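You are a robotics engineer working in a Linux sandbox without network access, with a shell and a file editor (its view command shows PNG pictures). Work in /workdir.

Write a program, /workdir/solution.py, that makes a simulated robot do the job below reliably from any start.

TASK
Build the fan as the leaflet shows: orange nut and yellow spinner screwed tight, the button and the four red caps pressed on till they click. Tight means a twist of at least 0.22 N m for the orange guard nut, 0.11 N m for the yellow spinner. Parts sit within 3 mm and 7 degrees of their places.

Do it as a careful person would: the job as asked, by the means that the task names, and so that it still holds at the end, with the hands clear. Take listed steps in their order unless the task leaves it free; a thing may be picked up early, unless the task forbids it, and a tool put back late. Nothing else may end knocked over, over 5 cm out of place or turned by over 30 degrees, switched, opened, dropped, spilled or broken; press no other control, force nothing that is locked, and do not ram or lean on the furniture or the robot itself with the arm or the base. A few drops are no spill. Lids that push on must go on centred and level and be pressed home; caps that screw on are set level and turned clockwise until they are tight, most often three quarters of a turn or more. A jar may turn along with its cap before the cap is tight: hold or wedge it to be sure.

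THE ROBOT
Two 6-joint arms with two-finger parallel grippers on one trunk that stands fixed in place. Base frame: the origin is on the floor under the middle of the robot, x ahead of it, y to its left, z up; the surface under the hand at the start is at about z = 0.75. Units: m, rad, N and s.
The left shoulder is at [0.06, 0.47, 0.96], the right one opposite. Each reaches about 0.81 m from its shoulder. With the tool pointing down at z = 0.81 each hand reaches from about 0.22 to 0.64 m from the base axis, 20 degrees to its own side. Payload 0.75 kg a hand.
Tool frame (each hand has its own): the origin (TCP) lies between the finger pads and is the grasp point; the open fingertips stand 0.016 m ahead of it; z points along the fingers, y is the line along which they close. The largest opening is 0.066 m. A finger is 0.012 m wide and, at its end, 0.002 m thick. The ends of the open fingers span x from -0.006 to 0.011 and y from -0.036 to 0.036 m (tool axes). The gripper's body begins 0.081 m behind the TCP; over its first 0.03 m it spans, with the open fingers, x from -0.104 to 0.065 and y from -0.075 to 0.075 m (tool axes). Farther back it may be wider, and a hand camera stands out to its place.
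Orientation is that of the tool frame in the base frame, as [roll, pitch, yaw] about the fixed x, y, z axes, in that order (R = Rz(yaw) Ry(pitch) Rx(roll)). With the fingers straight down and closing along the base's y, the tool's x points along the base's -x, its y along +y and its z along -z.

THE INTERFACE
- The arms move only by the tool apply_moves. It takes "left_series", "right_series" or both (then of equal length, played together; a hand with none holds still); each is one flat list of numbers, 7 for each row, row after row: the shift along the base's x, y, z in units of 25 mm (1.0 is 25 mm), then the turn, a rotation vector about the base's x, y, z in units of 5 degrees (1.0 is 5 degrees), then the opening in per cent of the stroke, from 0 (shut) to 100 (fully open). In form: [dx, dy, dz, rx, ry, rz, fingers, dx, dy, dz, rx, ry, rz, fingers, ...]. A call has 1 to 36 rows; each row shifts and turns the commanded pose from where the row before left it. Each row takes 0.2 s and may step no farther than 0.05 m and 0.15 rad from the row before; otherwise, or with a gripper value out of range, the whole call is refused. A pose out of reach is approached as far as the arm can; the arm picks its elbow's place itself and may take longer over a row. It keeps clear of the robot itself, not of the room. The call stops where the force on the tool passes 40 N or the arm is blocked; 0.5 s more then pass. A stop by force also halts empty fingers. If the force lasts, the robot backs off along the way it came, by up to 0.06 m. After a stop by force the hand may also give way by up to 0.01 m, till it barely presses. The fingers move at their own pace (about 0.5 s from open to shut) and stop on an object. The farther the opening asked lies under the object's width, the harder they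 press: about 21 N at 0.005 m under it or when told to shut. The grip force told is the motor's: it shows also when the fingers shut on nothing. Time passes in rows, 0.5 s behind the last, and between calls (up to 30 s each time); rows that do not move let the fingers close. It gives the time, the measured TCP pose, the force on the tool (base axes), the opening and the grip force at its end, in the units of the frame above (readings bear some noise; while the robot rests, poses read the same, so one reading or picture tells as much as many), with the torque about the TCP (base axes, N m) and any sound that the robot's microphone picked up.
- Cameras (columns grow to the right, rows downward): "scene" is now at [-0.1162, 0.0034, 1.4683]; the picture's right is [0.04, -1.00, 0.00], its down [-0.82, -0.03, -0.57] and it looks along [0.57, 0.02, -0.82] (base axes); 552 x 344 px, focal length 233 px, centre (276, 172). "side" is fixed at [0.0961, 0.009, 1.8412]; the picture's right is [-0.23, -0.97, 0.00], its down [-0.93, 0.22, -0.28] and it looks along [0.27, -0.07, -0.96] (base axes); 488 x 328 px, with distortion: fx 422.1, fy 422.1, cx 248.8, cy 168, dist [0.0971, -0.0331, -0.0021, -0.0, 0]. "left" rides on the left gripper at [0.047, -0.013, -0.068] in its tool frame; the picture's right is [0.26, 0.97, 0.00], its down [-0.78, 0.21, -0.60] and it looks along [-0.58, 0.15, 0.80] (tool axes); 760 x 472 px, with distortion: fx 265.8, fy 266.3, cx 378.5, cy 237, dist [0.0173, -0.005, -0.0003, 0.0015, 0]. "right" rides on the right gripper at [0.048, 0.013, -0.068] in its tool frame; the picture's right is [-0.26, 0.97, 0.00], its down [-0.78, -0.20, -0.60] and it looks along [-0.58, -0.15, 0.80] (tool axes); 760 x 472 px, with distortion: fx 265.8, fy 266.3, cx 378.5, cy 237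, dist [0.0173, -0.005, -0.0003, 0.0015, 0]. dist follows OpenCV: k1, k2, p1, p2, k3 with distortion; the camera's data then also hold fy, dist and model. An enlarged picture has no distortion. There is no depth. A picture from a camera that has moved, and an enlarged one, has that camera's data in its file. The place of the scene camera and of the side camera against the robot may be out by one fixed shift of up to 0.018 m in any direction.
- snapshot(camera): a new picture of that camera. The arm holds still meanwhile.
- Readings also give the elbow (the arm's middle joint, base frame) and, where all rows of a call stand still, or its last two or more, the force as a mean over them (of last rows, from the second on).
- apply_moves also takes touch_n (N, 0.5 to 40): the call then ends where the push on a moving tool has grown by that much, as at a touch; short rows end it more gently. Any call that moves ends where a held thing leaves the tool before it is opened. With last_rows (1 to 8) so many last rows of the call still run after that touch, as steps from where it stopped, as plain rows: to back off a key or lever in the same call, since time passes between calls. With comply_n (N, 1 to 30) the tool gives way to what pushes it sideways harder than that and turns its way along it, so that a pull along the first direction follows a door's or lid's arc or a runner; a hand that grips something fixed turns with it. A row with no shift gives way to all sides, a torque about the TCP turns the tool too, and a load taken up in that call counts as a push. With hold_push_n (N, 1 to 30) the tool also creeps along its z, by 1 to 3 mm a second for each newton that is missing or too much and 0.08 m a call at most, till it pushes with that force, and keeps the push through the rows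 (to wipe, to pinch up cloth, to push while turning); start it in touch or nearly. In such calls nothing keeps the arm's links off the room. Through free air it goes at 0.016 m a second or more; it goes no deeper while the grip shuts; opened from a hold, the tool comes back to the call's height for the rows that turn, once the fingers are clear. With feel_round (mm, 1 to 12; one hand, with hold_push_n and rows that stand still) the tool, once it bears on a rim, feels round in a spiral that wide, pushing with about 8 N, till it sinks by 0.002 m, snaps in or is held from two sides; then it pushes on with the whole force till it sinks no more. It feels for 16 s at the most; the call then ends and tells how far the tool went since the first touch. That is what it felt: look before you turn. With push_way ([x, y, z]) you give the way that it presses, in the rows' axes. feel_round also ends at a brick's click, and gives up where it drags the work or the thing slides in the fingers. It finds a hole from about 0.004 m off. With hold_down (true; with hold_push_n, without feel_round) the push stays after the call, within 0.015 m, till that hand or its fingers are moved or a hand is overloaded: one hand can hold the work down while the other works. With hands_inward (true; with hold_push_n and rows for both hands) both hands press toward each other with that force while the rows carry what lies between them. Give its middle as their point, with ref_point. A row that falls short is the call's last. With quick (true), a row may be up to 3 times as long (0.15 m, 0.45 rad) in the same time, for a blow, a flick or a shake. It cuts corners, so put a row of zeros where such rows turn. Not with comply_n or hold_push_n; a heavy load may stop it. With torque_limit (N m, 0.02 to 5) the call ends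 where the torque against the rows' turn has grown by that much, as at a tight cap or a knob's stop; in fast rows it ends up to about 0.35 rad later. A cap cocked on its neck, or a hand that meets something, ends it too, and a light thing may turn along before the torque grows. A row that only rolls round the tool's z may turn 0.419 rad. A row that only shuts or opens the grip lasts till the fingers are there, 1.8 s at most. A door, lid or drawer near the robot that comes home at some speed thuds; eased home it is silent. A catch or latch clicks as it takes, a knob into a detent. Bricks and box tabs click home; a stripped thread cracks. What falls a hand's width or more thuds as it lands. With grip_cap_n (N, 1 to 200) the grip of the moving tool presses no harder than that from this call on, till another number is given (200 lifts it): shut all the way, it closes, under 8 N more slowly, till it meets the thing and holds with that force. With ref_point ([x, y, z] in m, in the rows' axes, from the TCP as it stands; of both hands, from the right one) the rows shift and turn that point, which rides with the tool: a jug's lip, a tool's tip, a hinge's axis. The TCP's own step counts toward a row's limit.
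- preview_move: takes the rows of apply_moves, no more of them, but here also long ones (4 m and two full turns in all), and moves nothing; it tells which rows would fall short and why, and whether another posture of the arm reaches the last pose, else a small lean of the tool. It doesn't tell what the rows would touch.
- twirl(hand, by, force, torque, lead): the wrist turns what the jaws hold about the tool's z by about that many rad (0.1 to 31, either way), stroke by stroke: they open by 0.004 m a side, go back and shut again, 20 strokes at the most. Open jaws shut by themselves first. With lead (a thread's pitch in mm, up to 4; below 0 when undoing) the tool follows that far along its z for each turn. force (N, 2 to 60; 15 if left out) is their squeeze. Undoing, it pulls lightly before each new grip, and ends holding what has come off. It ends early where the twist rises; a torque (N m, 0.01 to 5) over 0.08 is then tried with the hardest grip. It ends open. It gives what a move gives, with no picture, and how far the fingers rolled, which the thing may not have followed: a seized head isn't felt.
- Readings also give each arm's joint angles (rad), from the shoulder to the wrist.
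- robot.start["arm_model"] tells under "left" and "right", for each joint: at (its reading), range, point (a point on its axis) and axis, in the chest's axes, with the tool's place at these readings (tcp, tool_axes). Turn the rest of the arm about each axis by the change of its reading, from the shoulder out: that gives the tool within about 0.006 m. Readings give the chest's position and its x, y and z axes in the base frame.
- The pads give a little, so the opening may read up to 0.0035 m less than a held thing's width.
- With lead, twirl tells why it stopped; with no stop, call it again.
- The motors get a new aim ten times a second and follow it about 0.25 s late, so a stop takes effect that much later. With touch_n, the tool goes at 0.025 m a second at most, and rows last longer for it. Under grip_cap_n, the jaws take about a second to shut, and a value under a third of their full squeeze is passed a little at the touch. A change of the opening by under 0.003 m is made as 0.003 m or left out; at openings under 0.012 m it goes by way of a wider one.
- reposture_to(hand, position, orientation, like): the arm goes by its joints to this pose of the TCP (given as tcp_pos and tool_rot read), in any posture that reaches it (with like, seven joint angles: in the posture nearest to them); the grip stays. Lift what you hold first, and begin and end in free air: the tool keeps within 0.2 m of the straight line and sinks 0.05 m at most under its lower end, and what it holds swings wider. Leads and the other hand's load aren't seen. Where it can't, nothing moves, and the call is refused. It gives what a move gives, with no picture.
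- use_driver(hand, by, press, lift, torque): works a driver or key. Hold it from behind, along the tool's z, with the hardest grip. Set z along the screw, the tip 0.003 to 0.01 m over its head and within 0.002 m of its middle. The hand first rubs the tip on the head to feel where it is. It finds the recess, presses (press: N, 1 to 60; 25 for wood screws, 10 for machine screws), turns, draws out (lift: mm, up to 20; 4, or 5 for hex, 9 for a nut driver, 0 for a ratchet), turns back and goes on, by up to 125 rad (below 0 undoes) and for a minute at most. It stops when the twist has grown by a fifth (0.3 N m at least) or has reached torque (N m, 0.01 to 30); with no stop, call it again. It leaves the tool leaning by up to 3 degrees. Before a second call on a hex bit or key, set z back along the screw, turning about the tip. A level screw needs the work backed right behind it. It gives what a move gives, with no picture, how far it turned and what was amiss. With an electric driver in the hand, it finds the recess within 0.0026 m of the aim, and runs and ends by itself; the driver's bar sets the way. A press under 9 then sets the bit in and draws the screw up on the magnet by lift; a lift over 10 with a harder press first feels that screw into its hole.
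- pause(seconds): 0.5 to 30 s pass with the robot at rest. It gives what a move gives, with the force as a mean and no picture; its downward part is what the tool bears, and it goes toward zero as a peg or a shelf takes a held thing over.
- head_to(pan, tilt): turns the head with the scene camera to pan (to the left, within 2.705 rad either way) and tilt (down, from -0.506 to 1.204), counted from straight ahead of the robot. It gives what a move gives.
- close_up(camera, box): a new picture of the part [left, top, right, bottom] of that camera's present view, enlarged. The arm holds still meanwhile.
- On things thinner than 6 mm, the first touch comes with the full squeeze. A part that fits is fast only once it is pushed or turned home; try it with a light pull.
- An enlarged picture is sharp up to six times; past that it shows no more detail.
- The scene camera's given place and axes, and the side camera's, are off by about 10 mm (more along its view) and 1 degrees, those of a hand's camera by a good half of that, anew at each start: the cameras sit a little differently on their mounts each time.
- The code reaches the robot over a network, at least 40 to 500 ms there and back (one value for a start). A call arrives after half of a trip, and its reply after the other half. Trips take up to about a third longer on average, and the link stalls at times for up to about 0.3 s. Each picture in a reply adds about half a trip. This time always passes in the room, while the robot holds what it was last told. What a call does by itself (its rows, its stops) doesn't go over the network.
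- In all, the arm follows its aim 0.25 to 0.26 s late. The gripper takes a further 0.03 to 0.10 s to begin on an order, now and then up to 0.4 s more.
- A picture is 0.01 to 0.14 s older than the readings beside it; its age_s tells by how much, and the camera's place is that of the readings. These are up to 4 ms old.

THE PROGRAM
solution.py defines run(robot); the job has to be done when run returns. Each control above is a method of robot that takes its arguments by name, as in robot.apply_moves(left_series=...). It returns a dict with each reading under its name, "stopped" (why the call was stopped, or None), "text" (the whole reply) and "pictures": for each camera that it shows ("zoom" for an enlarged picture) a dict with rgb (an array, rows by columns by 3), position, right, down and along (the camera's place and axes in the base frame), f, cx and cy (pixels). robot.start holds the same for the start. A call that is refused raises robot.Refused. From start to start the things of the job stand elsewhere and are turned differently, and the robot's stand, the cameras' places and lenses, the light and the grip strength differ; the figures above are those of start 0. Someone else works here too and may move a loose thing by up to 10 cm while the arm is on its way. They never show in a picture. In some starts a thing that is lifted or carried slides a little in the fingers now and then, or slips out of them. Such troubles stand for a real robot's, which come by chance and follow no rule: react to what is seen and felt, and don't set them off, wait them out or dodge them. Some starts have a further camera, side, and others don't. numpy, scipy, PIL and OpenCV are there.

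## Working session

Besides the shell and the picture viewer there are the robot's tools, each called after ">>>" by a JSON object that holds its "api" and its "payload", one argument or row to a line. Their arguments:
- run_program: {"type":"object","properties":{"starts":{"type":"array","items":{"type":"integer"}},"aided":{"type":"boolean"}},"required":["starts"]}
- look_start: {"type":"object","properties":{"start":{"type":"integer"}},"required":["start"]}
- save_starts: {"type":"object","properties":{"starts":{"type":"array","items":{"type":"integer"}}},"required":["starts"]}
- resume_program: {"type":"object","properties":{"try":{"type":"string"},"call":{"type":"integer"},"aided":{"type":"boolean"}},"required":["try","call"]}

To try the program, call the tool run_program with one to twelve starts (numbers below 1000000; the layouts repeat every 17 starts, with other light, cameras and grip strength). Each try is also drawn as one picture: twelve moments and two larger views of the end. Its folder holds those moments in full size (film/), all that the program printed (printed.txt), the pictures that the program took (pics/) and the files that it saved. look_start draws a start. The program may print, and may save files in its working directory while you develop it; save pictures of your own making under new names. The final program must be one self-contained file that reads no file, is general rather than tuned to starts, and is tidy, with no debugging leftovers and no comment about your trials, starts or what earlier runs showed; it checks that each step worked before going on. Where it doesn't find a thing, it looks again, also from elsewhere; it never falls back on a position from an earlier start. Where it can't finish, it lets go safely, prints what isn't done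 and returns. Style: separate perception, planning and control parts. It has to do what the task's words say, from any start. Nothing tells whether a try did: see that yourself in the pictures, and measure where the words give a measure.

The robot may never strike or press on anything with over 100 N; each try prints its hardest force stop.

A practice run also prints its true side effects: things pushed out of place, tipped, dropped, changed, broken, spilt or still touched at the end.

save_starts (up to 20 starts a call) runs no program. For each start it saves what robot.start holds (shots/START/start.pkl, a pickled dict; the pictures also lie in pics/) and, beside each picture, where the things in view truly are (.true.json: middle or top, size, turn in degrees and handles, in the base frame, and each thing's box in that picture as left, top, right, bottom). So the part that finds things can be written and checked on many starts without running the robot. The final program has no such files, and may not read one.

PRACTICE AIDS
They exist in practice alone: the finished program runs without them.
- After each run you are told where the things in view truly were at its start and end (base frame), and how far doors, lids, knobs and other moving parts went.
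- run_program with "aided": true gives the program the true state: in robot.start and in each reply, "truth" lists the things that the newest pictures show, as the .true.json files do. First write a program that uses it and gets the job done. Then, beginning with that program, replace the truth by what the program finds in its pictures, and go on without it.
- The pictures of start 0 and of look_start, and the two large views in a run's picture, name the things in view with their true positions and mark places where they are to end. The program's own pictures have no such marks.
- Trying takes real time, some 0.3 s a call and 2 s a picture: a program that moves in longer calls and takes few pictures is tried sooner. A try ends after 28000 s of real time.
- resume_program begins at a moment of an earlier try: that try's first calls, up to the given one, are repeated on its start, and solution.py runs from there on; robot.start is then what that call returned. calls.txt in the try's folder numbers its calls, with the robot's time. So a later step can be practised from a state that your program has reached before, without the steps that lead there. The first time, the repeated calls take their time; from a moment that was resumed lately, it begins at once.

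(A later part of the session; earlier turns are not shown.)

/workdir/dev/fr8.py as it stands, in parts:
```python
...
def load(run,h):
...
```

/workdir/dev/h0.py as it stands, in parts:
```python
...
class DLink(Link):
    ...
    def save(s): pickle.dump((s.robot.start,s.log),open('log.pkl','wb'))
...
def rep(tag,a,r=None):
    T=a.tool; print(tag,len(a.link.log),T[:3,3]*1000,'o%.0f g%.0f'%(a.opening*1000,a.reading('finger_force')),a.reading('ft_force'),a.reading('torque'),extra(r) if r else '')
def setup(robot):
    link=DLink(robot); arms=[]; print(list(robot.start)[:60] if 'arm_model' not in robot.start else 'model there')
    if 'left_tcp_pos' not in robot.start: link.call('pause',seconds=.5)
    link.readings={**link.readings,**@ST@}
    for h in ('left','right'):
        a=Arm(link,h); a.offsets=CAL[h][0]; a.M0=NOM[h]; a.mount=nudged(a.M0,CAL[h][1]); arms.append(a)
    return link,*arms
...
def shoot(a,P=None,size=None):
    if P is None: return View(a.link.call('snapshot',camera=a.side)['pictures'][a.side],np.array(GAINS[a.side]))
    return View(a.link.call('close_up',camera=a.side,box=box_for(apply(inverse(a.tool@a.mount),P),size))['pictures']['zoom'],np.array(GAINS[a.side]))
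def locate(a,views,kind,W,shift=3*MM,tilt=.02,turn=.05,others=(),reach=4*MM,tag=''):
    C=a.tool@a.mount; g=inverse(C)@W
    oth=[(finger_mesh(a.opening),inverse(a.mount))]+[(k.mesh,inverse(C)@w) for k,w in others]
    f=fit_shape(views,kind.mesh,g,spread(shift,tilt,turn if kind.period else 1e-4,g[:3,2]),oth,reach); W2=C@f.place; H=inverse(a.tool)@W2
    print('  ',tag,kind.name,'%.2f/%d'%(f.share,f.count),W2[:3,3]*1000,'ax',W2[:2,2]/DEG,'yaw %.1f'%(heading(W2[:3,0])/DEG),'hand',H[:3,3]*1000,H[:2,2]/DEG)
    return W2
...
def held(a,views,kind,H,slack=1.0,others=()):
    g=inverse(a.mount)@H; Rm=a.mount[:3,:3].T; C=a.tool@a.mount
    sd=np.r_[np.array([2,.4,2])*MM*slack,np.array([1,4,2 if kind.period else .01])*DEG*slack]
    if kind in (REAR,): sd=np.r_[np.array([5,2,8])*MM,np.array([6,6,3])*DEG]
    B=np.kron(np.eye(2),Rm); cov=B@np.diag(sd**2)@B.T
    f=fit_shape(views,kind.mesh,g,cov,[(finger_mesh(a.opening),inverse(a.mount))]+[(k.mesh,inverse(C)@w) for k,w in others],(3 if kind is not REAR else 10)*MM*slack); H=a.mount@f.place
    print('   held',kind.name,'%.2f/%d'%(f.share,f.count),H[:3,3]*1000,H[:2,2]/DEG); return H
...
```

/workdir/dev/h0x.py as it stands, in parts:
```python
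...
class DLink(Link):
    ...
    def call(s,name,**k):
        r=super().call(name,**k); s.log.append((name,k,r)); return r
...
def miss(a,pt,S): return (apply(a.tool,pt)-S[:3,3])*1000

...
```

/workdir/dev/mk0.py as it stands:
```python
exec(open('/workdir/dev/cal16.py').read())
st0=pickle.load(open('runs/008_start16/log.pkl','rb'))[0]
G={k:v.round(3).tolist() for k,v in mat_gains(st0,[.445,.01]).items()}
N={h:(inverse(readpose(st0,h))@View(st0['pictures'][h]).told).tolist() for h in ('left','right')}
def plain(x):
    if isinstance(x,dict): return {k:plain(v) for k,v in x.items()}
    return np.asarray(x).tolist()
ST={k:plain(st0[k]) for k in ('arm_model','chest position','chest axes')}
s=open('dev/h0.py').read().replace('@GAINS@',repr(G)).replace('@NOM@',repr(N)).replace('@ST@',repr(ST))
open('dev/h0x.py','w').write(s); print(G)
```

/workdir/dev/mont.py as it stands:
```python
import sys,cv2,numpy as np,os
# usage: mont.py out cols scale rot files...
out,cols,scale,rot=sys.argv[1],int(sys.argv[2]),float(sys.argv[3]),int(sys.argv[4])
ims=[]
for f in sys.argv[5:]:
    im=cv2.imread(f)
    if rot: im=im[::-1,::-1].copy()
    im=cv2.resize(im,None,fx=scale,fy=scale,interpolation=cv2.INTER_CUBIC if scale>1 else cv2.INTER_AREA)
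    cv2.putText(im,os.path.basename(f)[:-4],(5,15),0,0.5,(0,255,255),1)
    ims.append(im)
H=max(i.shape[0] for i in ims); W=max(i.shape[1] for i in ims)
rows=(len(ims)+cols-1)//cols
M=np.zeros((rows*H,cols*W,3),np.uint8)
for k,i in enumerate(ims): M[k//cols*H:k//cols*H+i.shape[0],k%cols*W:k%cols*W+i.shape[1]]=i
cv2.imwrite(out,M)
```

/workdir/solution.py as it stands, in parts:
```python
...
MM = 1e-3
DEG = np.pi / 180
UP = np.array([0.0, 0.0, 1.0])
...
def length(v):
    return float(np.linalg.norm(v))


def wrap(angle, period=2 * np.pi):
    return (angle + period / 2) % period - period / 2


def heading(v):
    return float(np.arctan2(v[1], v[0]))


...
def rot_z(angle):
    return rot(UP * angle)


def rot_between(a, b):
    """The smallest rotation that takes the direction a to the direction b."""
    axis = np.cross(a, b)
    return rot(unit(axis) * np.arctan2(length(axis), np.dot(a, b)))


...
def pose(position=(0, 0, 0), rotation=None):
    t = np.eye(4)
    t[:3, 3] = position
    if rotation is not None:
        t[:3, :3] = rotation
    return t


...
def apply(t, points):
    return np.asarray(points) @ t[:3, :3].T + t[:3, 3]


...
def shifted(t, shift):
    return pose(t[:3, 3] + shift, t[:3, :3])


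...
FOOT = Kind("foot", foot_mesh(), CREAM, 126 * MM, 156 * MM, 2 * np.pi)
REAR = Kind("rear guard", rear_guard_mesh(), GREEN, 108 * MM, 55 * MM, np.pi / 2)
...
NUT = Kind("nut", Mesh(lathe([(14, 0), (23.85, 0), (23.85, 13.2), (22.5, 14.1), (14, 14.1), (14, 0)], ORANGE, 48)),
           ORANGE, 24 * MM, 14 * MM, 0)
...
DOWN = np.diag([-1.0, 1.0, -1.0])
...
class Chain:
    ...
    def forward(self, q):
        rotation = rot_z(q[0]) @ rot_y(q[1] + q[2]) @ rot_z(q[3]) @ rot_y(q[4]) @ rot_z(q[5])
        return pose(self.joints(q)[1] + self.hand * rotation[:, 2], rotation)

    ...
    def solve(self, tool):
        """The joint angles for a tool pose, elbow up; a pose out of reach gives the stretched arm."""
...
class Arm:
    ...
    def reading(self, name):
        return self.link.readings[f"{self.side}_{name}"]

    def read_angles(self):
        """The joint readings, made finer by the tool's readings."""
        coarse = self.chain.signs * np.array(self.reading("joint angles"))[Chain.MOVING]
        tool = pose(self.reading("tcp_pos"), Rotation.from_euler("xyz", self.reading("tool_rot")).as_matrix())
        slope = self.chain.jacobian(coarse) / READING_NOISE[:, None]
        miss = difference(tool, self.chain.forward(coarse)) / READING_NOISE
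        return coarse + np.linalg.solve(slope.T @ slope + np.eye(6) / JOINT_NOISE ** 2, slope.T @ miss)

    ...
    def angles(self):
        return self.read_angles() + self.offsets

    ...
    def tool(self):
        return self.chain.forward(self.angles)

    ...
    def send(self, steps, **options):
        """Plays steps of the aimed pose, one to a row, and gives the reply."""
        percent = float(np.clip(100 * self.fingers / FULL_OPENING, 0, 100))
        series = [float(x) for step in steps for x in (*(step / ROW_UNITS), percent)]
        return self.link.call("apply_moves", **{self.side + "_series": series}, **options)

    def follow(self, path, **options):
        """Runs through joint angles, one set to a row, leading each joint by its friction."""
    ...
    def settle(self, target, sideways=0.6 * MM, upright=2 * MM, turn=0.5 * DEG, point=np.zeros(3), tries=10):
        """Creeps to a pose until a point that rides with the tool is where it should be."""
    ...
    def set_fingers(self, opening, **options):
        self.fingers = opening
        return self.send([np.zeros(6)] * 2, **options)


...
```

>>> {"api": "run_program", "payload": {
  "starts": [8],
  "aided": true
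}}

```text
start 8: the program ran to its end; ended at 356 s after 249 calls; force stops 0; side effects: none; picture: runs/028_start8/film.png
truly, at the start (base frame, m): fan foot with motor middle [0.556, 0.011, 0.835], turned -90.0 degrees; rear guard middle [0.599, 0.362, 0.785], turned 86.0 degrees; blue propeller middle [0.47, 0.165, 0.771], turned -90.0 degrees; front guard middle [0.636, -0.346, 0.785], turned 18.0 degrees; black push button middle [0.497, -0.133, 0.766], turned 62.0 degrees; orange guard nut middle [0.615, -0.135, 0.764], turned -90.0 degrees; yellow spinner middle [0.431, -0.159, 0.768], turned 33.0 degrees; red guard cap middle [0.563, -0.173, 0.766], turned 160.0 degrees; red guard cap middle [0.409, -0.264, 0.766], turned -123.0 degrees; red guard cap middle [0.401, -0.23, 0.766], turned -170.0 degrees; red guard cap middle [0.464, -0.384, 0.766], turned 78.0 degrees; fan parts board middle [0.545, 0.01, 0.754], turned -90.0 degrees
truly, at the end (base frame, m): fan foot with motor middle [0.556, 0.011, 0.835], turned -90.0 degrees; rear guard middle [0.599, 0.362, 0.785], turned 86.0 degrees; blue propeller middle [0.47, 0.165, 0.771], turned -90.0 degrees; front guard middle [0.636, -0.346, 0.785], turned 18.0 degrees; black push button middle [0.497, -0.133, 0.766], turned 62.0 degrees; orange guard nut middle [0.615, -0.135, 0.764], turned -90.0 degrees; yellow spinner middle [0.431, -0.159, 0.768], turned 33.0 degrees; red guard cap middle [0.563, -0.173, 0.766], turned 160.0 degrees; red guard cap middle [0.409, -0.264, 0.766], turned -123.0 degrees; red guard cap middle [0.401, -0.23, 0.766], turned -170.0 degrees; red guard cap middle [0.464, -0.384, 0.766], turned 78.0 degrees; desk fan leaflet middle [0.882, 0.001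, 0.883], turned -92.0 degrees; small orange t-shirt middle [0.979, -0.446, 0.786], its own corners (two of the hem, then the upper outer ends) [[1.065, -0.432, 0.756], [0.987, -0.45, 0.755], [0.931, -0.347, 0.755], [1.036, -0.52, 0.755]], the middle of its top edge [0.889, -0.418, 0.756], 21% lying open; pale blue wash basin middle [0.98, -0.437, 0.8], turned -90.0 degrees; fan parts board middle [0.545, 0.01, 0.754], turned -90.0 degrees; clothes peg middle [0.732, -0.678, 0.86], turned -89.0 degrees
truly, parts that move: clothes peg jaw turns from 0 (shut) to 18 (open) degrees: -0 at the start, -0 to -0 on the way, -0 at the end; clothes peg jaw turns from 0 (shut) to 18 (open) degrees: -0 at the start, -0 to -0 on the way, -0 at the end; clothes peg jaw turns from 0 (shut) to 18 (open) degrees: -0 at the start, -0 to -0 on the way, -0 at the end; clothes peg jaw turns from 0 (shut) to 18 (open) degrees: -0 at the start, -0 to -0 on the way, -0 at the end
.  -0.1] z 1.0 tilt 0.25
      then [-0.4  0.4  0.5  0.3 -0.1  0.5  0.3] [-0.2 -0.2  0.1 -0.8 -0.6 -0.1 -0.4] -1.7
0.52 vert rad [-0.7 -0.9  0.1 -0.3  0.   0.9  0.1] tan [ 2.9  0.6 -0.1 -0.6 -1.  -1.1 -0.9] z 1.5 tilt 0.27
      then [ 0.7 -0.5  0.   0.1  0.4  1.   0.8] [ 0.5  0.3 -0.1  0.4 -0.  -0.  -0.1] -2.4
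0.52 in rad [-0.   0.1  0.1 -0.1 -0.5  0.4  0.5] tan [-0.5 -0.3 -0.3 -0.3 -0.2 -0.   0.1] z 1.4 tilt 0.23
      then [ 0.   0.3  0.9  0.5 -0.3  1.1  0.8] [-0.5 -0.1  0.1 -0.4 -0.2  0.2 -0.1] -2.4
0.52 in+tan rad [-0.5 -0.   0.4 -0.7 -0.5 -0.6  0.2] tan [-2.1  0.6  0.3  0.3 -0.2  0.3 -0.6] z 1.3 tilt 0.22
      then [ 0.3  0.9  0.6  0.1  0.5 -0.6  0.5] [-0.4 -0.2  0.   0.2 -0.1 -0.4 -0.7] -2.2
0.52 out+tan rad [ 0.1  0.1 -0.5  0.3 -0.2  0.1 -0.3] tan [-0.6 -0.1  0.6  0.   0.2  0.3 -0.1] z 1.0 tilt 0.17
      then [-0.6 -0.3 -0.5  0.5  0.   0.4 -0.8] [-0.3 -0.7 -0.  -0.  -0.2 -0.2  0.1] -2.9
0.56 vert rad [ 0.   0.4  0.   0.4  0.2 -0.6  0.1] tan [ 0.6  0.7  0.6  0.3  0.2 -0.  -0. ] z 1.3 tilt 0.17
      then [-0.1  0.2  0.3  0.4  0.8 -0.  -0. ] [-0.   0.2  0.2 -0.1  0.1 -0.   0.1] -2.9
0.56 in rad [ 0.5 -0.3 -0.6  0.1  0.8 -0.8  0.7] tan [-0.2 -0.9 -0.9 -1.   0.1  0.1 -0.4] z 2.1 tilt 0.22
      then [ 0.3 -0.1 -0.3 -0.2  0.  -0.2  0.1] [ 0.1  0.1 -0.  -0.2 -0.1  0.2 -0.1] -3.7
0.56 in+tan rad [ 0.2 -0.9 -0.1  0.6 -0.8 -0.1 -0.4] tan [-2.1 -0.1 -0.3  0.  -0.5 -0.6  0.5] z 1.1 tilt 0.30
      then [ 0.8 -0.6  0.2  0.6 -0.5  0.3 -0.2] [ 0.  -0.  -0.4 -0.1  0.1 -0.5 -0.1] -3.5
0.56 out+tan rad [-0.1  0.6  0.5  0.5 -1.1 -0.8 -0.1] tan [ 0.1  0.8 -0.6  0.3  0.1  0.5 -0.8] z 0.9 tilt 0.21
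      then [-0.2  1.6  1.8  1.9  0.6  0.1  0.6] [-0.3  0.  -0.2 -0.3  0.1 -0.  -0.3] -1.0
0.68 vert rad [ 0.1  0.7 -0.4 -0.4  0.5 -0.2  0.1] tan [ 0.3  0.7  0.8  1.9 -0.2  1.2  0.3] z 2.5 tilt 0.20
      then [-0.3  0.2 -0.5 -0.2  0.4  0.2 -0.4] [ 0.   0.3 -0.  -0.1 -0.   0.1  0.3] -2.7
0.68 in rad [-0.2  0.6 -0.1  0.2  0.3  0.5 -0.5] tan [-0.1  0.7  0.6 -0.4 -0.6 -1.  -0.3] z 1.3 tilt 0.22
      then [-0.1  0.2  0.1 -0.2  0.  -0.1 -0.6] [ 0.1 -0.1  0.  -0.1  0.2 -0.2 -0. ] -4.0
0.68 in+tan rad [-0.1 -0.9 -0.1 -0.2  0.2 -0.8 -0. ] tan [-3.9  0.5 -0.   0.2 -0.8  0.3  0.8] z 2.0 tilt 0.33
      then [ 0.4 -0.4 -0.   0.2  0.9  0.5  0.4] [-0.  -0.2  0.2  0.1 -0.1 -0.1  0. ] -2.4
0.68 out+tan rad [ 0.4 -0.3 -0.8 -0.9  0.2 -0.2 -0.2] tan [-0.1  0.5  0.  -0.9  0.8  0.2  0.5] z 1.4 tilt 0.27
      then [ 0.5  0.3  0.3 -0.4  0.2  0.2  0. ] [-0.3 -0.1 -0.  -0.6 -0.2 -0.3 -0.1] -2.0
```

```bash
cd /workdir; cat >> dev/h0.py <<'E'
def land(a,pt,P,tol=.5*MM,tries=6,lift=.02):
    v=np.r_[UP*lift,0,0,0]; gain=1
    for k in range(tries):
        e=P-apply(a.tool,pt)
        if k and length(e[:2])<tol and abs(e[2])<3*MM: break
        c=np.r_[e*gain,0,0,0]; a.send([v/2,v/2+c,0*v,-v*.4,-v*.35,-v*.25]); gain=.7
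    print('landed',k,(apply(a.tool,pt)-P)*1000)
def sink(a,pt,P,depth,step=3*MM,lag=8*MM):
    z=apply(a.tool,pt)[2]; out=[]
    while True:
        e=P-apply(a.tool,pt); a.send([np.r_[e[:2]*.5,-step,0,0,0]]); z-=step; now=apply(a.tool,pt); out.append(((now-P)*1000).round(1).tolist())
        if now[2]-z>lag or now[2]<P[2]-depth: break
    print('sink',out)
E
python dev/mk0.py >/dev/null; cat > dev/p9.py <<'E'
def run(robot):
    link,L,R=setup(robot)
    try:
        F=pose([.411,-.031,.757],rot_z(-175.7*DEG)); B=pose([.4103,-.0314,.8501],rot_z(-175.5*DEG)); S=B@pose([0,0,.0175]); H=pose(np.array([1.8,-.1,18.2])*MM,DOWN); pt=H[:3,3]; R.fingers=0
        land(R,pt,S[:3,3]+UP*.012)
        v=[shoot(R),shoot(R,S[:3,3],.08)]; H=held(R,v[1:],NUT,H,.5); N=R.tool@H
        B=locate(R,v,REAR,B,others=[(NUT,N),(FOOT,F)],tilt=.005); S=B@pose([0,0,.0175]); pt=H[:3,3]
        land(R,pt,S[:3,3]+UP*.008,.4*MM)
        sink(R,pt,S[:3,3],.02); rep('sunk',R)
        H=held(R,[shoot(R,S[:3,3],.08)],NUT,H); shoot(L,S[:3,3],.08)
    finally: link.save()
E
cat src/* dev/h0x.py dev/p9.py > solution.py
```

```text
(no output)
```

>>> {"api": "resume_program", "payload": {
  "try": "runs/023_start16",
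  "call": 221,
  "aided": true
}}

```text
start 16: the program ran to its end; ended at 344 s after 18 calls; force stops 0; side effects: fan nut is still touched; picture: runs/029_start16/film.png
truly, at the start (base frame, m): fan foot with motor middle [0.456, 0.011, 0.835], turned -90.0 degrees; rear guard middle [0.5, 0.31, 0.785], turned -90.0 degrees; blue propeller middle [0.37, 0.165, 0.771], turned -90.0 degrees; front guard middle [0.539, -0.327, 0.785], turned -7.0 degrees; black push button middle [0.328, -0.014, 0.766], turned 74.0 degrees; orange guard nut middle [0.607, -0.137, 0.763], turned 80.0 degrees; yellow spinner middle [0.35, -0.153, 0.768], turned 159.0 degrees; red guard cap middle [0.313, 0.028, 0.766], turned 91.0 degrees; red guard cap middle [0.387, -0.426, 0.759], turned 113.0 degrees; red guard cap middle [0.376, -0.272, 0.766], turned -94.0 degrees; red guard cap middle [0.306, -0.22, 0.766], turned -36.0 degrees; fan parts board middle [0.445, 0.01, 0.754], turned -90.0 degrees; desk fan leaflet middle [0.753, -0.025, 0.883], turned -90.0 degrees
truly, at the end (base frame, m): fan foot with motor middle [0.381, -0.031, 0.835], turned -86.0 degrees; rear guard middle [0.411, -0.031, 0.88], turned -86.0 degrees; blue propeller middle [0.37, 0.165, 0.771], turned -90.0 degrees; front guard middle [0.539, -0.327, 0.785], turned -7.0 degrees; black push button middle [0.311, -0.038, 0.788], turned 142.0 degrees; orange guard nut middle [0.41, -0.03, 0.868], turned 115.0 degrees; yellow spinner middle [0.35, -0.153, 0.768], turned 159.0 degrees; red guard cap middle [0.328, -0.331, 0.766], turned 62.0 degrees; red guard cap middle [0.387, -0.426, 0.759], turned 113.0 degrees; red guard cap middle [0.376, -0.272, 0.766], turned -94.0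 degrees; red guard cap middle [0.306, -0.22, 0.766], turned -36.0 degrees; fan parts board middle [0.445, 0.01, 0.754], turned -90.0 degrees; desk fan leaflet middle [0.753, -0.025, 0.883], turned -90.0 degrees
truly, parts that move: clothes peg jaw turns from 0 (shut) to 18 (open) degrees: -0 at the start, -0 to -0 on the way, -0 at the end; clothes peg jaw turns from 0 (shut) to 18 (open) degrees: -0 at the start, -0 to -0 on the way, -0 at the end; clothes peg jaw turns from 0 (shut) to 18 (open) degrees: -0 at the start, -0 to -0 on the way, -0 at the end; tumble dryer water tank slides from 0 (shut) to 200 (open) mm: 0 at the start, 0 to 0 on the way, 0 at the end
model there
landed 4 [ 0.3  0.  -0.3]
   held nut 0.59/211 [ 1.8 -0.  18.1] [-2.2 -0.1]
    rear guard 0.97/429 [410.3 -31.4 850.3] ax [-0.1  0.4] yaw -175.5 hand [ 2.7 -0.  47.2] [-1.7  0.5]
landed 1 [ 0.1 -0.1 -0.2]
sink [[-0.2, -0.4, 4.8], [-0.1, -0.3, 3.5], [-0.4, -0.3, 1.1], [0.2, 0.3, -0.2], [0.3, 0.5, -1.9], [0.1, 0.6, -2.3], [-0.9, -0.4, -8.8], [-0.6, 0.3, -9.1], [-0.5, 0.3, -9.1]]
sunk 16 [410.4 -30.1 876.9] o47 g33 [-2.4, -2.0, 6.5] [-0.42, -0.08, -0.1] 
   held nut 0.64/228 [ 1.8 -0.  18.4] [-3.3 -0. ]
```

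```bash
cd /workdir; tail -3 runs/029_start16/calls.txt; ls runs/029_start16/pics | tail -6; python dev/mont.py tmp/m.png 2 0.7 1 $(ls runs/029_start16/pics/*.png | tail -2)
cat > dev/p10.py <<'E'
def run(robot):
    link,L,R=setup(robot)
    try:
        F=pose([.411,-.031,.757],rot_z(-175.7*DEG)); B=pose([.4103,-.0314,.8501],rot_z(-175.5*DEG)); S=B@pose([0,0,.0175]); H=pose(np.array([1.8,0,18.2])*MM); pt=H[:3,3]; R.fingers=0
        for k in range(3):
            r=link.call('twirl',hand='right',by=8,force=20,torque=.26,lead=2); rep('twirl',R,r); print('miss',miss(R,pt,S),heading(R.tool[:3,1])/DEG)
            shoot(R,S[:3,3],.08); shoot(L,S[:3,3],.08)
            if r['stopped']: break
    finally: link.save()
E
cat src/* dev/h0x.py dev/p10.py > solution.py
```

```text
237 342.6 s apply_moves
238 343.0 s close_up
239 343.6 s close_up
271_zoom.json
271_zoom.png
283_zoom.json
283_zoom.png
284_zoom.json
284_zoom.png
```

View /workdir/tmp/m.png

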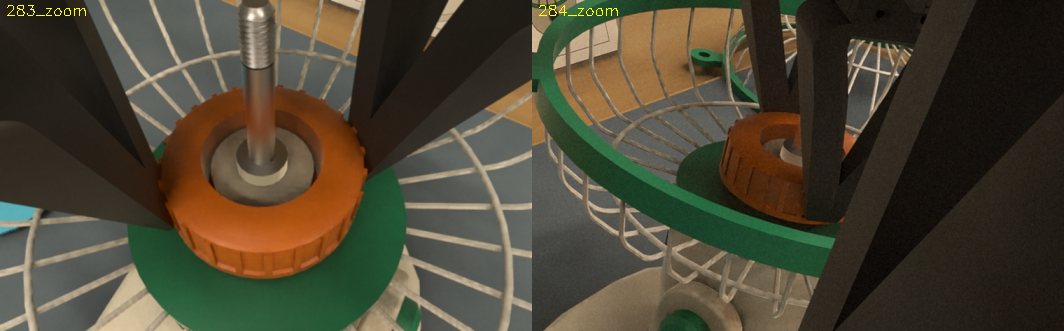

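>>> {"api": "resume_program", "payload": {
  "try": "runs/029_start16",
  "call": 239,
  "aided": true
}}

```text
start 16: the program ran to its end; ended at 402 s after 3 calls; force stops 0; side effects: fan nut is still touched; picture: runs/030_start16/film.png
truly, at the start (base frame, m): fan foot with motor middle [0.456, 0.011, 0.835], turned -90.0 degrees; rear guard middle [0.5, 0.31, 0.785], turned -90.0 degrees; blue propeller middle [0.37, 0.165, 0.771], turned -90.0 degrees; front guard middle [0.539, -0.327, 0.785], turned -7.0 degrees; black push button middle [0.328, -0.014, 0.766], turned 74.0 degrees; orange guard nut middle [0.607, -0.137, 0.763], turned 80.0 degrees; yellow spinner middle [0.35, -0.153, 0.768], turned 159.0 degrees; red guard cap middle [0.313, 0.028, 0.766], turned 91.0 degrees; red guard cap middle [0.387, -0.426, 0.759], turned 113.0 degrees; red guard cap middle [0.376, -0.272, 0.766], turned -94.0 degrees; red guard cap middle [0.306, -0.22, 0.766], turned -36.0 degrees; fan parts board middle [0.445, 0.01, 0.754], turned -90.0 degrees; desk fan leaflet middle [0.753, -0.025, 0.883], turned -90.0 degrees
truly, at the end (base frame, m): fan foot with motor middle [0.381, -0.031, 0.836], turned -86.0 degrees; rear guard middle [0.41, -0.03, 0.88], turned -86.0 degrees; blue propeller middle [0.37, 0.165, 0.771], turned -90.0 degrees; front guard middle [0.539, -0.327, 0.785], turned -7.0 degrees; black push button middle [0.311, -0.038, 0.788], turned 142.0 degrees; orange guard nut middle [0.41, -0.03, 0.868], turned -35.0 degrees; yellow spinner middle [0.35, -0.153, 0.768], turned 159.0 degrees; red guard cap middle [0.328, -0.331, 0.766], turned 62.0 degrees; red guard cap middle [0.387, -0.426, 0.759], turned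 113.0 degrees; red guard cap middle [0.376, -0.272, 0.766], turned -94.0 degrees; red guard cap middle [0.306, -0.22, 0.766], turned -36.0 degrees; fan parts board middle [0.445, 0.01, 0.754], turned -90.0 degrees; desk fan leaflet middle [0.753, -0.025, 0.883], turned -90.0 degrees
model there
twirl 1 [411.9 -28.1 870.2] o46 g19 [0.1, 1.7, 2.6] [-0.02, 0.01, 0.07] stops so far: 1, the hardest at 40 N / fingers rolled: 2.67 / strokes: 5 / stopped: the arm has no room for the strokes
miss [  2.6   5.4 -15.5] -35.01522781454218
```

```bash
cd /workdir; cat > tmp/q.py <<'E'
import pickle,sys,numpy as np
st,log=pickle.load(open(sys.argv[1]+'/log.pkl','rb'))
h=sys.argv[2]
if h+'_tcp_pos' in st: print(st[h+'_joint angles'],st[h+'_tcp_pos'],st[h+'_tool_rot'])
for n,k,r in log:
    if h+'_tcp_pos' in r: print(n,r['time_s'],r[h+'_joint angles'],r[h+'_tcp_pos'],r[h+'_tool_rot'])
E
python tmp/q.py runs/030_start16 right; python tmp/q.py runs/029_start16 right | tail -1; python -c "
import pickle;s=pickle.load(open('shots/0/start.pkl','rb'));print(s['arm_model']['right']['range'])"; python dev/mont.py tmp/m.png 2 0.7 1 $(ls runs/030_start16/pics/*.png | tail -2); ls runs/030_start16/film
```

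```text
[0.895, 0.805, 0.0, 0.925, 0.009, 1.361, -0.016] [0.4107, -0.0287, 0.878] [3.135, 0.051, -2.232]
twirl 401.1 [0.888, 0.836, 0.0, 0.888, 0.031, 1.381, 3.056] [0.4125, -0.0267, 0.8714] [-3.114, -0.038, 0.967]
apply_moves 342.6 [0.895, 0.805, 0.0, 0.925, 0.009, 1.361, -0.016] [0.4109, -0.0288, 0.878] [3.134, 0.05, -2.232]
[[-3.05433, 3.05433], [-1.81514, 1.22173], [0.0, 0.0], [0.03491, 3.10669], [-3.05433, 3.05433], [-1.8326, 2.19911], [-3.05433, 3.05433]]
00_320s.png
01_320s.png
02_337s.png
03_337s.png
04_337s.png
05_337s.png
06_401s.png
07_401s.png
08_401s.png
09_401s.png
10_402s.png
11_402s.png
```

View /workdir/tmp/m.png

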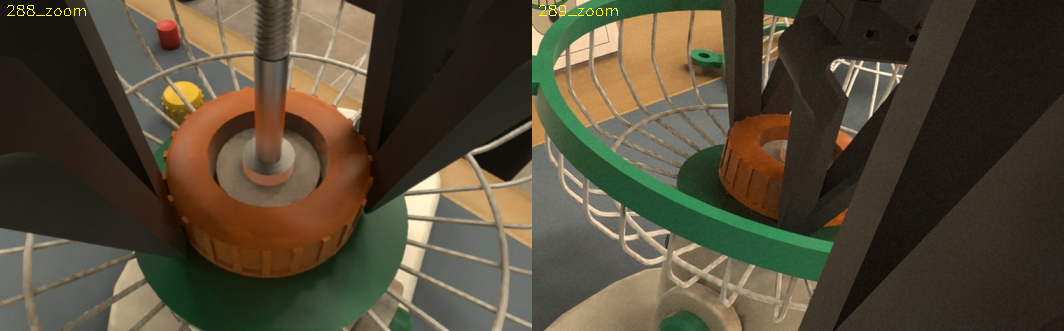

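```bash
cd /workdir; cat > dev/p10.py <<'E'
def run(robot):
    link,L,R=setup(robot)
    try:
        F=pose([.411,-.031,.757],rot_z(-175.7*DEG)); B=pose([.4103,-.0314,.8501],rot_z(-175.5*DEG)); S=B@pose([0,0,.0175]); H=pose(np.array([1.8,0,18.2])*MM); pt=H[:3,3]; R.fingers=0
        for by,k in ((.5,{}),(1,{}),(2,{}),(4,{}),(4,dict(lead=2))):
            t=link.readings['time_s']; r=link.call('twirl',hand='right',by=by,force=12,**k); rep('twirl',R,r); print('miss',miss(R,pt,S),R.angles[5],r['time_s']-t)
            if r['stopped']: break
        shoot(R,S[:3,3],.08); shoot(L,S[:3,3],.08)
    finally: link.save()
E
cat src/* dev/h0x.py dev/p10.py > solution.py
```

```text
(no output)
```

>>> {"api": "resume_program", "payload": {
  "try": "runs/029_start16",
  "call": 239,
  "aided": true
}}

```text
start 16: the program ran to its end; ended at 478 s after 6 calls; force stops 0; side effects: none; picture: runs/031_start16/film.png
truly, at the start (base frame, m): fan foot with motor middle [0.456, 0.011, 0.835], turned -90.0 degrees; rear guard middle [0.5, 0.31, 0.785], turned -90.0 degrees; blue propeller middle [0.37, 0.165, 0.771], turned -90.0 degrees; front guard middle [0.539, -0.327, 0.785], turned -7.0 degrees; black push button middle [0.328, -0.014, 0.766], turned 74.0 degrees; orange guard nut middle [0.607, -0.137, 0.763], turned 80.0 degrees; yellow spinner middle [0.35, -0.153, 0.768], turned 159.0 degrees; red guard cap middle [0.313, 0.028, 0.766], turned 91.0 degrees; red guard cap middle [0.387, -0.426, 0.759], turned 113.0 degrees; red guard cap middle [0.376, -0.272, 0.766], turned -94.0 degrees; red guard cap middle [0.306, -0.22, 0.766], turned -36.0 degrees; fan parts board middle [0.445, 0.01, 0.754], turned -90.0 degrees; desk fan leaflet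 middle [0.753, -0.025, 0.883], turned -90.0 degrees
truly, at the end (base frame, m): fan foot with motor middle [0.381, -0.031, 0.835], turned -86.0 degrees; rear guard middle [0.411, -0.03, 0.88], turned -87.0 degrees; blue propeller middle [0.37, 0.165, 0.771], turned -90.0 degrees; front guard middle [0.539, -0.327, 0.785], turned -7.0 degrees; black push button middle [0.311, -0.038, 0.788], turned 142.0 degrees; orange guard nut middle [0.41, -0.03, 0.868], turned -29.0 degrees; yellow spinner middle [0.35, -0.153, 0.768], turned 159.0 degrees; red guard cap middle [0.328, -0.331, 0.766], turned 62.0 degrees; red guard cap middle [0.387, -0.426, 0.759], turned 113.0 degrees; red guard cap middle [0.376, -0.272, 0.766], turned -94.0 degrees; red guard cap middle [0.306, -0.22, 0.766], turned -36.0 degrees; fan parts board middle [0.445, 0.01, 0.754], turned -90.0 degrees; desk fan leaflet middle [0.753, -0.025, 0.883], turned -90.0 degrees
model there
twirl 1 [409.4 -29.9 873.2] o66 g0 [-3.9, -4.4, 1.3] [-0.12, 0.04, 0.13] stops so far: 1, the hardest at 40 N / fingers rolled: 0.506 / strokes: 1
miss [ -2.3   1.3 -12.7] 0.48128625061017033 5.7999999999999545
twirl 2 [409.8 -29.5 870.9] o66 g0 [-1.4, -2.8, 0.4] [0.01, -0.1, 0.16] stops so far: 1, the hardest at 40 N / fingers rolled: 0.995 / strokes: 1
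miss [ -1.8   3.5 -14.9] 1.483137974134891 7.600000000000023
twirl 3 [408.7 -27.5 870.2] o65 g0 [-6.2, -5.0, 1.9] [0.07, -0.16, -0.01] stops so far: 1, the hardest at 40 N / fingers rolled: 1.1 / strokes: 4
miss [ -0.6   6.  -15.5] 3.070528709391587 63.30000000000001
twirl 4 [411.4 -29.8 918. ] o66 g0 [6.5, 8.3, 0.9] [0.07, -0.01, -0.04] stops so far: 1, the hardest at 40 N / stopped: the force on the tool changed by as much as was asked; the commanded pose is now the measured one / fingers rolled: 0.035 / strokes: 2
miss [ 2.1  3.4 32.2] 3.0663328873488886 56.39999999999998
```

```bash
cd /workdir; cat >> dev/h0.py <<'E'
def tru(link,cam,*names):
    r=link.call('close_up',camera=cam,box=[130,110,330,260] if cam=='side' else [180,110,580,360]); tr=r['truth']; tr=tr['things'] if isinstance(tr,dict) else tr
    return ' | '.join(f"{t['name']} {np.round(np.array(t['centre'])*1000,1)} {t.get('yaw')}" for t in tr if any(n in t['name'] for n in names))
def roll(a,pt,by,lead=0,row=.14,**k):
    T=a.tool; P=apply(T,pt); n=int(np.ceil(abs(by)/row)); path=[]; q=a.angles
    for i in range(1,n+1):
        t=by*i/n; Rr=rot_z(-t)@T[:3,:3]; q2=a.chain.solve(pose(P-UP*lead*t/2/np.pi-Rr@pt,Rr)); q2[5]=q[5]+wrap(q2[5]-q[5]); q=q2; path.append(q)
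    return a.follow(path,**k)
E
python dev/mk0.py >/dev/null; cat > dev/p10.py <<'E'
def run(robot):
    link,L,R=setup(robot)
    try:
        F=pose([.411,-.031,.757],rot_z(-175.7*DEG)); B=pose([.4103,-.0314,.8501],rot_z(-175.5*DEG)); S=B@pose([0,0,.0175]); H=pose(np.array([1.8,0,18.2])*MM); pt=H[:3,3]; R.fingers=0
        print(tru(link,'right','nut','foot','rear')); R.send([np.r_[0,0,8*MM,0,0,0]]); rep('eased',R)
        for stroke in range(3):
            while R.angles[5]<2.6:
                r=roll(R,pt,min(1.3,2.7-R.angles[5]),2*MM,row=.07,torque_limit=.2,grip_cap_n=10); rep('roll',R,r); print('   ',miss(R,pt,S),round(R.angles[5],2),tru(link,'right','nut','foot'))
                if r['stopped']: return
            R.set_fingers(.066); roll(R,pt,-2.7-R.angles[5]); R.settle(shifted(R.tool,S[:3,3]-UP*(.0095+stroke*.001)-apply(R.tool,pt)),point=pt,sideways=1*MM); R.set_fingers(0); print('back',miss(R,pt,S),tru(link,'right','nut'))
    finally: link.save()
E
cat src/* dev/h0x.py dev/p10.py > solution.py
```

```text
(no output)
```

>>> {"api": "resume_program", "payload": {
  "try": "runs/029_start16",
  "call": 239,
  "aided": true
}}

```text
start 16: the program crashed; ended at 412 s after 29 calls; force stops 0; side effects: none; picture: runs/032_start16/film.png
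truly, at the start (base frame, m): fan foot with motor middle [0.456, 0.011, 0.835], turned -90.0 degrees; rear guard middle [0.5, 0.31, 0.785], turned -90.0 degrees; blue propeller middle [0.37, 0.165, 0.771], turned -90.0 degrees; front guard middle [0.539, -0.327, 0.785], turned -7.0 degrees; black push button middle [0.328, -0.014, 0.766], turned 74.0 degrees; orange guard nut middle [0.607, -0.137, 0.763], turned 80.0 degrees; yellow spinner middle [0.35, -0.153, 0.768], turned 159.0 degrees; red guard cap middle [0.313, 0.028, 0.766], turned 91.0 degrees; red guard cap middle [0.387, -0.426, 0.759], turned 113.0 degrees; red guard cap middle [0.376, -0.272, 0.766], turned -94.0 degrees; red guard cap middle [0.306, -0.22, 0.766], turned -36.0 degrees; fan parts board middle [0.445, 0.01, 0.754], turned -90.0 degrees; desk fan leaflet middle [0.753, -0.025, 0.883], turned -90.0 degrees
truly, at the end (base frame, m): fan foot with motor middle [0.381, -0.034, 0.835], turned -88.0 degrees; rear guard middle [0.41, -0.035, 0.88], turned -86.0 degrees; blue propeller middle [0.37, 0.165, 0.771], turned -90.0 degrees; front guard middle [0.539, -0.327, 0.785], turned -7.0 degrees; black push button middle [0.311, -0.038, 0.788], turned 140.0 degrees; orange guard nut middle [0.41, -0.035, 0.867], turned 17.0 degrees; yellow spinner middle [0.35, -0.153, 0.768], turned 159.0 degrees; red guard cap middle [0.328, -0.331, 0.766], turned 62.0 degrees; red guard cap middle [0.387, -0.426, 0.759], turned 113.0 degrees; red guard cap middle [0.376, -0.272, 0.766], turned -94.0 degrees; red guard cap middle [0.306, -0.22, 0.766], turned -36.0 degrees; fan parts board middle [0.445, 0.01, 0.754], turned -90.0 degrees; desk fan leaflet middle [0.753, -0.025, 0.883], turned -90.0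 degrees
s so far: 1, the hardest at 40 N
    [  0.6  -1.5 -11.9] -1.45 fan foot with motor [381. -32. 835.] -86.0 | orange guard nut [411. -32. 868.] -108.0
roll 19 [409.8 -32.2 873.8] o48 g9 [7.6, 10.2, 0.1] [0.12, 0.36, 0.12] stops so far: 1, the hardest at 40 N
    [ -0.9  -2.  -12. ] -0.11 fan foot with motor [381. -32. 835.] -86.0 | orange guard nut [411. -32. 867.] 178.0
roll 21 [409.7 -34.6 873.8] o48 g10 [-9.8, -13.7, 0.7] [0.17, -0.02, 0.13] stops so far: 1, the hardest at 40 N
    [ -1.7  -3.7 -12.1] 1.2 fan foot with motor [381. -34. 835.] -88.0 | orange guard nut [410. -35. 867.] 104.0
roll 23 [410.3 -34.6 873.2] o48 g9 [-9.8, -12.5, -0.1] [0.09, -0.15, 0.14] stops so far: 1, the hardest at 40 N
    [ -0.7  -2.8 -12.7] 2.48 fan foot with motor [381. -34. 835.] -88.0 | orange guard nut [410. -35. 867.] 29.0
roll 25 [410.5 -34.7 873. ] o48 g10 [5.3, 7.5, 3.7] [-0.11, 0.06, 0.16] stops so far: 1, the hardest at 40 N
    [ -0.4  -2.8 -12.8] 2.69 fan foot with motor [381. -34. 835.] -88.0 | orange guard nut [410. -35. 867.] 17.0
Traceback (most recent call last):
  File "solution.py", line 802, in run
    R.set_fingers(.066); roll(R,pt,-2.7-R.angles[5]); R.settle(shifted(R.tool,S[:3,3]-UP*(.0095+stroke*.001)-apply(R.tool,pt)),point=pt,sideways=1*MM); R.set_fingers(0); print('back',miss(R,pt,S),tru(link,'right','nut'))
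                         ~~~~^^^^^^^^^^^^^^^^^^^^^^^
  File "solution.py", line 792, in roll
    return a.follow(path,**k)
           ~~~~~~~~^^^^^^^^^^
  File "solution.py", line 625, in follow
    reply = self.send([difference(b, a) for a, b in zip(poses, poses[1:])], **options)
  File "solution.py", line 613, in send
    return self.link.call("apply_moves", **{self.side + "_series": series}, **options)
           ~~~~~~~~~~~~~~^^^^^^^^^^^^^^^^^^^^^^^^^^^^^^^^^^^^^^^^^^^^^^^^^^^^^^^^^^^^^
  File "solution.py", line 708, in call
    r=super().call(name,**k); s.log.append((name,k,r)); return r
  File "solution.py", line 694, in call
    reply = getattr(self.robot, name)(**arguments)
Refused: row 1 steps farther than a row can; nothing moved
```

```bash
cd /workdir; cut -c1-170 runs/032_start16/printed.txt | head -14; python -c "
import json;print(json.load(open('shots/0/pics/000_scene.true.json'))['things'][:2])"
```

```text
model there
fan foot with motor [381. -31. 835.] -86.0 | rear guard [411. -31. 880.] -86.0 | orange guard nut [410. -30. 868.] 115.0
eased 2 [410.  -30.1 877. ] o47 g33 [-7.5, -9.2, -4.0] [0.17, -0.35, -0.05] 
roll 3 [410.7 -31.6 876.9] o47 g11 [-9.2, -12.0, -0.9] [0.42, -0.09, 0.16] stops so far: 1, the hardest at 40 N
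    [-0.6 -0.2 -8.9] 1.31 fan foot with motor [381. -32. 835.] -86.0 | orange guard nut [411. -31. 868.] 41.0
roll 5 [410.  -32.  876.3] o47 g12 [-8.8, -11.8, -2.1] [0.17, 0.02, 0.12] stops so far: 1, the hardest at 40 N
    [-0.4 -0.1 -9.6] 2.61 fan foot with motor [381. -32. 836.] -86.0 | orange guard nut [411. -31. 868.] -34.0
back [  0.6  -0.4 -11.2] orange guard nut [411. -32. 868.] -34.0
roll 17 [410.5 -32.3 874. ] o48 g9 [12.2, 13.6, 2.3] [-0.08, 0.27, 0.18] stops so far: 1, the hardest at 40 N
    [  0.6  -1.5 -11.9] -1.45 fan foot with motor [381. -32. 835.] -86.0 | orange guard nut [411. -32. 868.] -108.0
roll 19 [409.8 -32.2 873.8] o48 g9 [7.6, 10.2, 0.1] [0.12, 0.36, 0.12] stops so far: 1, the hardest at 40 N
    [ -0.9  -2.  -12. ] -0.11 fan foot with motor [381. -32. 835.] -86.0 | orange guard nut [411. -32. 867.] 178.0
roll 21 [409.7 -34.6 873.8] o48 g10 [-9.8, -13.7, 0.7] [0.17, -0.02, 0.13] stops so far: 1, the hardest at 40 N
    [ -1.7  -3.7 -12.1] 1.2 fan foot with motor [381. -34. 835.] -88.0 | orange guard nut [410. -35. 867.] 104.0
[{'name': 'fan foot with motor', 'centre': [0.523, -0.029, 0.835], 'size': [0.127, 0.191, 0.156], 'yaw': -69.0, 'tilt': 0, 'foot_top_z': [0.757, 0.913], 'box': [271, 120, 308, 165]}, {'name': 'rear guard', 'centre': [0.5, 0.31, 0.785], 'size': [0.176, 0.176, 0.055], 'yaw': -90.0, 'tilt': 0, 'foot_top_z': [0.757, 0.812], 'box': [190, 128, 228, 163]}]
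```

```bash
cd /workdir; cat >> dev/h0.py <<'E'
def spin(a,by,row=.4,**k):
    n=int(np.ceil(abs(by)/row)); return a.send([np.r_[0,0,0,a.axis*by/n]]*n,**k)
def tz(a): return float(np.dot(a.reading('torque'),a.tool[:3,2]))
E
python dev/mk0.py >/dev/null; cat > dev/p10.py <<'E'
def run(robot):
    link,L,R=setup(robot)
    try:
        F=pose([.411,-.031,.757],rot_z(-175.7*DEG)); B=pose([.4103,-.0314,.8501],rot_z(-175.5*DEG)); S=B@pose([0,0,.0175]); H=pose(np.array([1.8,0,18.2])*MM); pt=H[:3,3]; R.fingers=0
        R.send([np.r_[0,0,8*MM,0,0,0]]); R.axis=R.chain.forward(R.read_angles())[:3,2]; spin(R,2.5,.14,grip_cap_n=8); R.set_fingers(.066)
        for stroke in range(8):
            R.axis=R.chain.forward(R.read_angles())[:3,2]; spin(R,-2.7-R.angles[5],.145 if stroke==0 else .145+0*.4)
            if stroke==0:
                G=pose(S[:3,3]+UP*(.018-.0075),rot_between(R.tool[:3,2],-UP)@R.tool[:3,:3]); R.settle(G,upright=1.5*MM)
            else: R.send([np.r_[0,0,-.9*MM,0,0,0]])
            R.set_fingers(0); print('back',R.tool[:3,3]*1e3,R.tool[:2,2]/DEG)
            R.axis=R.chain.forward(R.read_angles())[:3,2]
            r=spin(R,5.2,.145,torque_limit=.1); print('roll',len(link.log),R.tool[:3,3]*1e3,round(R.angles[5],2),round(tz(R),2),r['stopped'],tru(link,'right','nut','foot'))
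            if r['stopped']: return
            R.set_fingers(.066)
    finally: link.save()
E
cat src/* dev/h0x.py dev/p10.py > solution.py
```

```text
(no output)
```

>>> {"api": "resume_program", "payload": {
  "try": "runs/029_start16",
  "call": 239,
  "aided": true
}}

```text
start 16: the program ran to its end; ended at 428 s after 25 calls; force stops 0; side effects: fan foot is still touched; picture: runs/033_start16/film.png
truly, at the start (base frame, m): fan foot with motor middle [0.456, 0.011, 0.835], turned -90.0 degrees; rear guard middle [0.5, 0.31, 0.785], turned -90.0 degrees; blue propeller middle [0.37, 0.165, 0.771], turned -90.0 degrees; front guard middle [0.539, -0.327, 0.785], turned -7.0 degrees; black push button middle [0.328, -0.014, 0.766], turned 74.0 degrees; orange guard nut middle [0.607, -0.137, 0.763], turned 80.0 degrees; yellow spinner middle [0.35, -0.153, 0.768], turned 159.0 degrees; red guard cap middle [0.313, 0.028, 0.766], turned 91.0 degrees; red guard cap middle [0.387, -0.426, 0.759], turned 113.0 degrees; red guard cap middle [0.376, -0.272, 0.766], turned -94.0 degrees; red guard cap middle [0.306, -0.22, 0.766], turned -36.0 degrees; fan parts board middle [0.445, 0.01, 0.754], turned -90.0 degrees; desk fan leaflet middle [0.753, -0.025, 0.883], turned -90.0 degrees
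truly, at the end (base frame, m): fan foot with motor middle [0.382, -0.036, 0.835], turned -87.0 degrees; rear guard middle [0.412, -0.036, 0.88], turned -86.0 degrees; blue propeller middle [0.37, 0.165, 0.771], turned -90.0 degrees; front guard middle [0.539, -0.327, 0.785], turned -7.0 degrees; black push button middle [0.312, -0.04, 0.788], turned 140.0 degrees; orange guard nut middle [0.412, -0.036, 0.866], turned -102.0 degrees; yellow spinner middle [0.35, -0.153, 0.768], turned 159.0 degrees; red guard cap middle [0.328, -0.331, 0.766], turned 62.0 degrees; red guard cap middle [0.387, -0.426, 0.759], turned 113.0 degrees; red guard cap middle [0.376, -0.272, 0.766], turned -94.0 degrees; red guard cap middle [0.306, -0.22, 0.766], turned -36.0 degrees; fan parts board middle [0.445, 0.01, 0.754], turned -90.0 degrees; desk fan leaflet middle [0.753, -0.025, 0.883], turned -90.0 degrees
model there
back [410.6 -30.6 879.4] [0.  0.2]
roll 12 [411.9 -31.4 883.2] 2.48 -0.11 None fan foot with motor [382. -33. 835.] -86.0 | orange guard nut [411. -32. 867.] 43.0
back [412.3 -31.4 880.3] [-2.2 -1.6]
roll 18 [412.5 -32.3 881.7] 2.49 -0.11 None fan foot with motor [382. -34. 835.] -86.0 | orange guard nut [412. -34. 866.] 103.0
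back [414.3 -32.  881. ] [-3.8 -3.5]
roll 24 [409.7 -30.1 890.8] 1.15 -0.09 stopped in row 27 (right hand): the held thing left the tool; the commanded pose is now the measured one fan foot with motor [382. -36. 835.] -87.0 | orange guard nut [412. -36. 866.] -102.0
```

```bash
cd /workdir; cat > dev/p10.py <<'E'
def run(robot):
    link,L,R=setup(robot)
    try:
        F=pose([.411,-.031,.757],rot_z(-175.7*DEG)); B=pose([.4103,-.0314,.8501],rot_z(-175.5*DEG)); S=B@pose([0,0,.0175]); H=pose(np.array([1.8,0,18.2])*MM); pt=H[:3,3]; R.fingers=0
        R.send([np.r_[0,0,8*MM,0,0,0]]); R.axis=R.chain.forward(R.read_angles())[:3,2]; spin(R,2.5,.14,grip_cap_n=8); R.set_fingers(.066)
        for stroke in range(9):
            spin(R,-2.6-R.angles[5],.145) if stroke==0 else spin(R,-5.2,.145)
            if stroke==0:
                G=pose(S[:3,3]+UP*(.018-.0095),rot_between(R.tool[:3,2],-UP)@R.tool[:3,:3]); R.settle(G,upright=1.5*MM); R.axis=R.chain.forward(R.read_angles())[:3,2]
            else: R.send([np.r_[0,0,np.clip(G[2,3]-stroke*.8*MM-R.tool[2,3],-3*MM,3*MM),0,0,0]])
            R.set_fingers(0); print('back',R.tool[:3,3]*1e3,R.tool[:2,2]/DEG)
            r=spin(R,5.2,.145,torque_limit=.1); print('roll',len(link.log),R.tool[:3,3]*1e3,round(R.angles[5],2),round(tz(R),2),r['stopped'],tru(link,'right','nut','foot'))
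            if r['stopped']: return
            R.set_fingers(.066)
    finally: link.save()
E
cat src/* dev/h0x.py dev/p10.py > solution.py
```

```text
(no output)
```

>>> {"api": "resume_program", "payload": {
  "try": "runs/029_start16",
  "call": 239,
  "aided": true
}}

```text
start 16: the program ran to its end; ended at 533 s after 49 calls; force stops 0; side effects: fan nut is still touched; picture: runs/034_start16/film.png
truly, at the start (base frame, m): fan foot with motor middle [0.456, 0.011, 0.835], turned -90.0 degrees; rear guard middle [0.5, 0.31, 0.785], turned -90.0 degrees; blue propeller middle [0.37, 0.165, 0.771], turned -90.0 degrees; front guard middle [0.539, -0.327, 0.785], turned -7.0 degrees; black push button middle [0.328, -0.014, 0.766], turned 74.0 degrees; orange guard nut middle [0.607, -0.137, 0.763], turned 80.0 degrees; yellow spinner middle [0.35, -0.153, 0.768], turned 159.0 degrees; red guard cap middle [0.313, 0.028, 0.766], turned 91.0 degrees; red guard cap middle [0.387, -0.426, 0.759], turned 113.0 degrees; red guard cap middle [0.376, -0.272, 0.766], turned -94.0 degrees; red guard cap middle [0.306, -0.22, 0.766], turned -36.0 degrees; fan parts board middle [0.445, 0.01, 0.754], turned -90.0 degrees; desk fan leaflet middle [0.753, -0.025, 0.883], turned -90.0 degrees
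truly, at the end (base frame, m): fan foot with motor middle [0.375, -0.013, 0.835], turned -112.0 degrees; rear guard middle [0.402, -0.025, 0.88], turned -111.0 degrees; blue propeller middle [0.37, 0.165, 0.771], turned -90.0 degrees; front guard middle [0.539, -0.327, 0.785], turned -7.0 degrees; black push button middle [0.309, 0.012, 0.788], turned 115.0 degrees; orange guard nut middle [0.402, -0.026, 0.862], turned 89.0 degrees; yellow spinner middle [0.35, -0.153, 0.768], turned 159.0 degrees; red guard cap middle [0.328, -0.331, 0.766], turned 62.0 degrees; red guard cap middle [0.387, -0.426, 0.759], turned 113.0 degrees; red guard cap middle [0.376, -0.272, 0.766], turned -94.0 degrees; red guard cap middle [0.306, -0.22, 0.766], turned -36.0 degrees; fan parts board middle [0.445, 0.01, 0.754], turned -90.0 degrees; desk fan leaflet middle [0.753, -0.025, 0.883], turned -90.0 degrees
model there
back [410.3 -30.6 876.9] [-0.3  0.1]
roll 12 [410.4 -31.5 876.7] 2.59 -0.13 None fan foot with motor [381. -32. 835.] -86.0 | orange guard nut [410. -32. 867.] 36.0
back [409.6 -31.8 873.6] [-0.5 -0.4]
roll 18 [403.6 -28.3 875.2] 2.59 -0.13 None fan foot with motor [374. -23. 837.] -99.0 | orange guard nut [403. -28. 868.] 98.0
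back [406.9 -29.6 874.7] [-0.6 -0.3]
roll 24 [402.6 -25.8 873.2] 2.59 -0.18 None fan foot with motor [373. -24. 835.] -101.0 | orange guard nut [402. -31. 866.] 162.0
back [407.4 -29.  874.7] [-0.5 -0.3]
roll 30 [404.9 -24.3 874.5] 2.59 -0.15 None fan foot with motor [375. -25. 836.] -99.0 | orange guard nut [404. -32. 865.] -131.0
back [409.5 -30.3 872.8] [-0.4 -0.1]
roll 36 [405.6 -24.3 874.4] 2.59 -0.12 None fan foot with motor [377. -23. 837.] -103.0 | orange guard nut [405. -32. 865.] -66.0
back [408.6 -28.7 872.5] [-0.3 -0.2]
roll 42 [406.8 -26.4 874.8] 2.59 -0.12 None fan foot with motor [378. -22. 835.] -103.0 | orange guard nut [406. -30. 863.] 5.0
back [408.1 -29.3 871.5] [-0.2 -0.2]
roll 48 [401.2 -23.4 871.2] 2.24 0.28 stopped in row 35 (right hand): the torque grew by the amount asked; the commanded pose is now the measured one fan foot with motor [375. -13. 835.] -112.0 | orange guard nut [402. -26. 862.] 89.0
```

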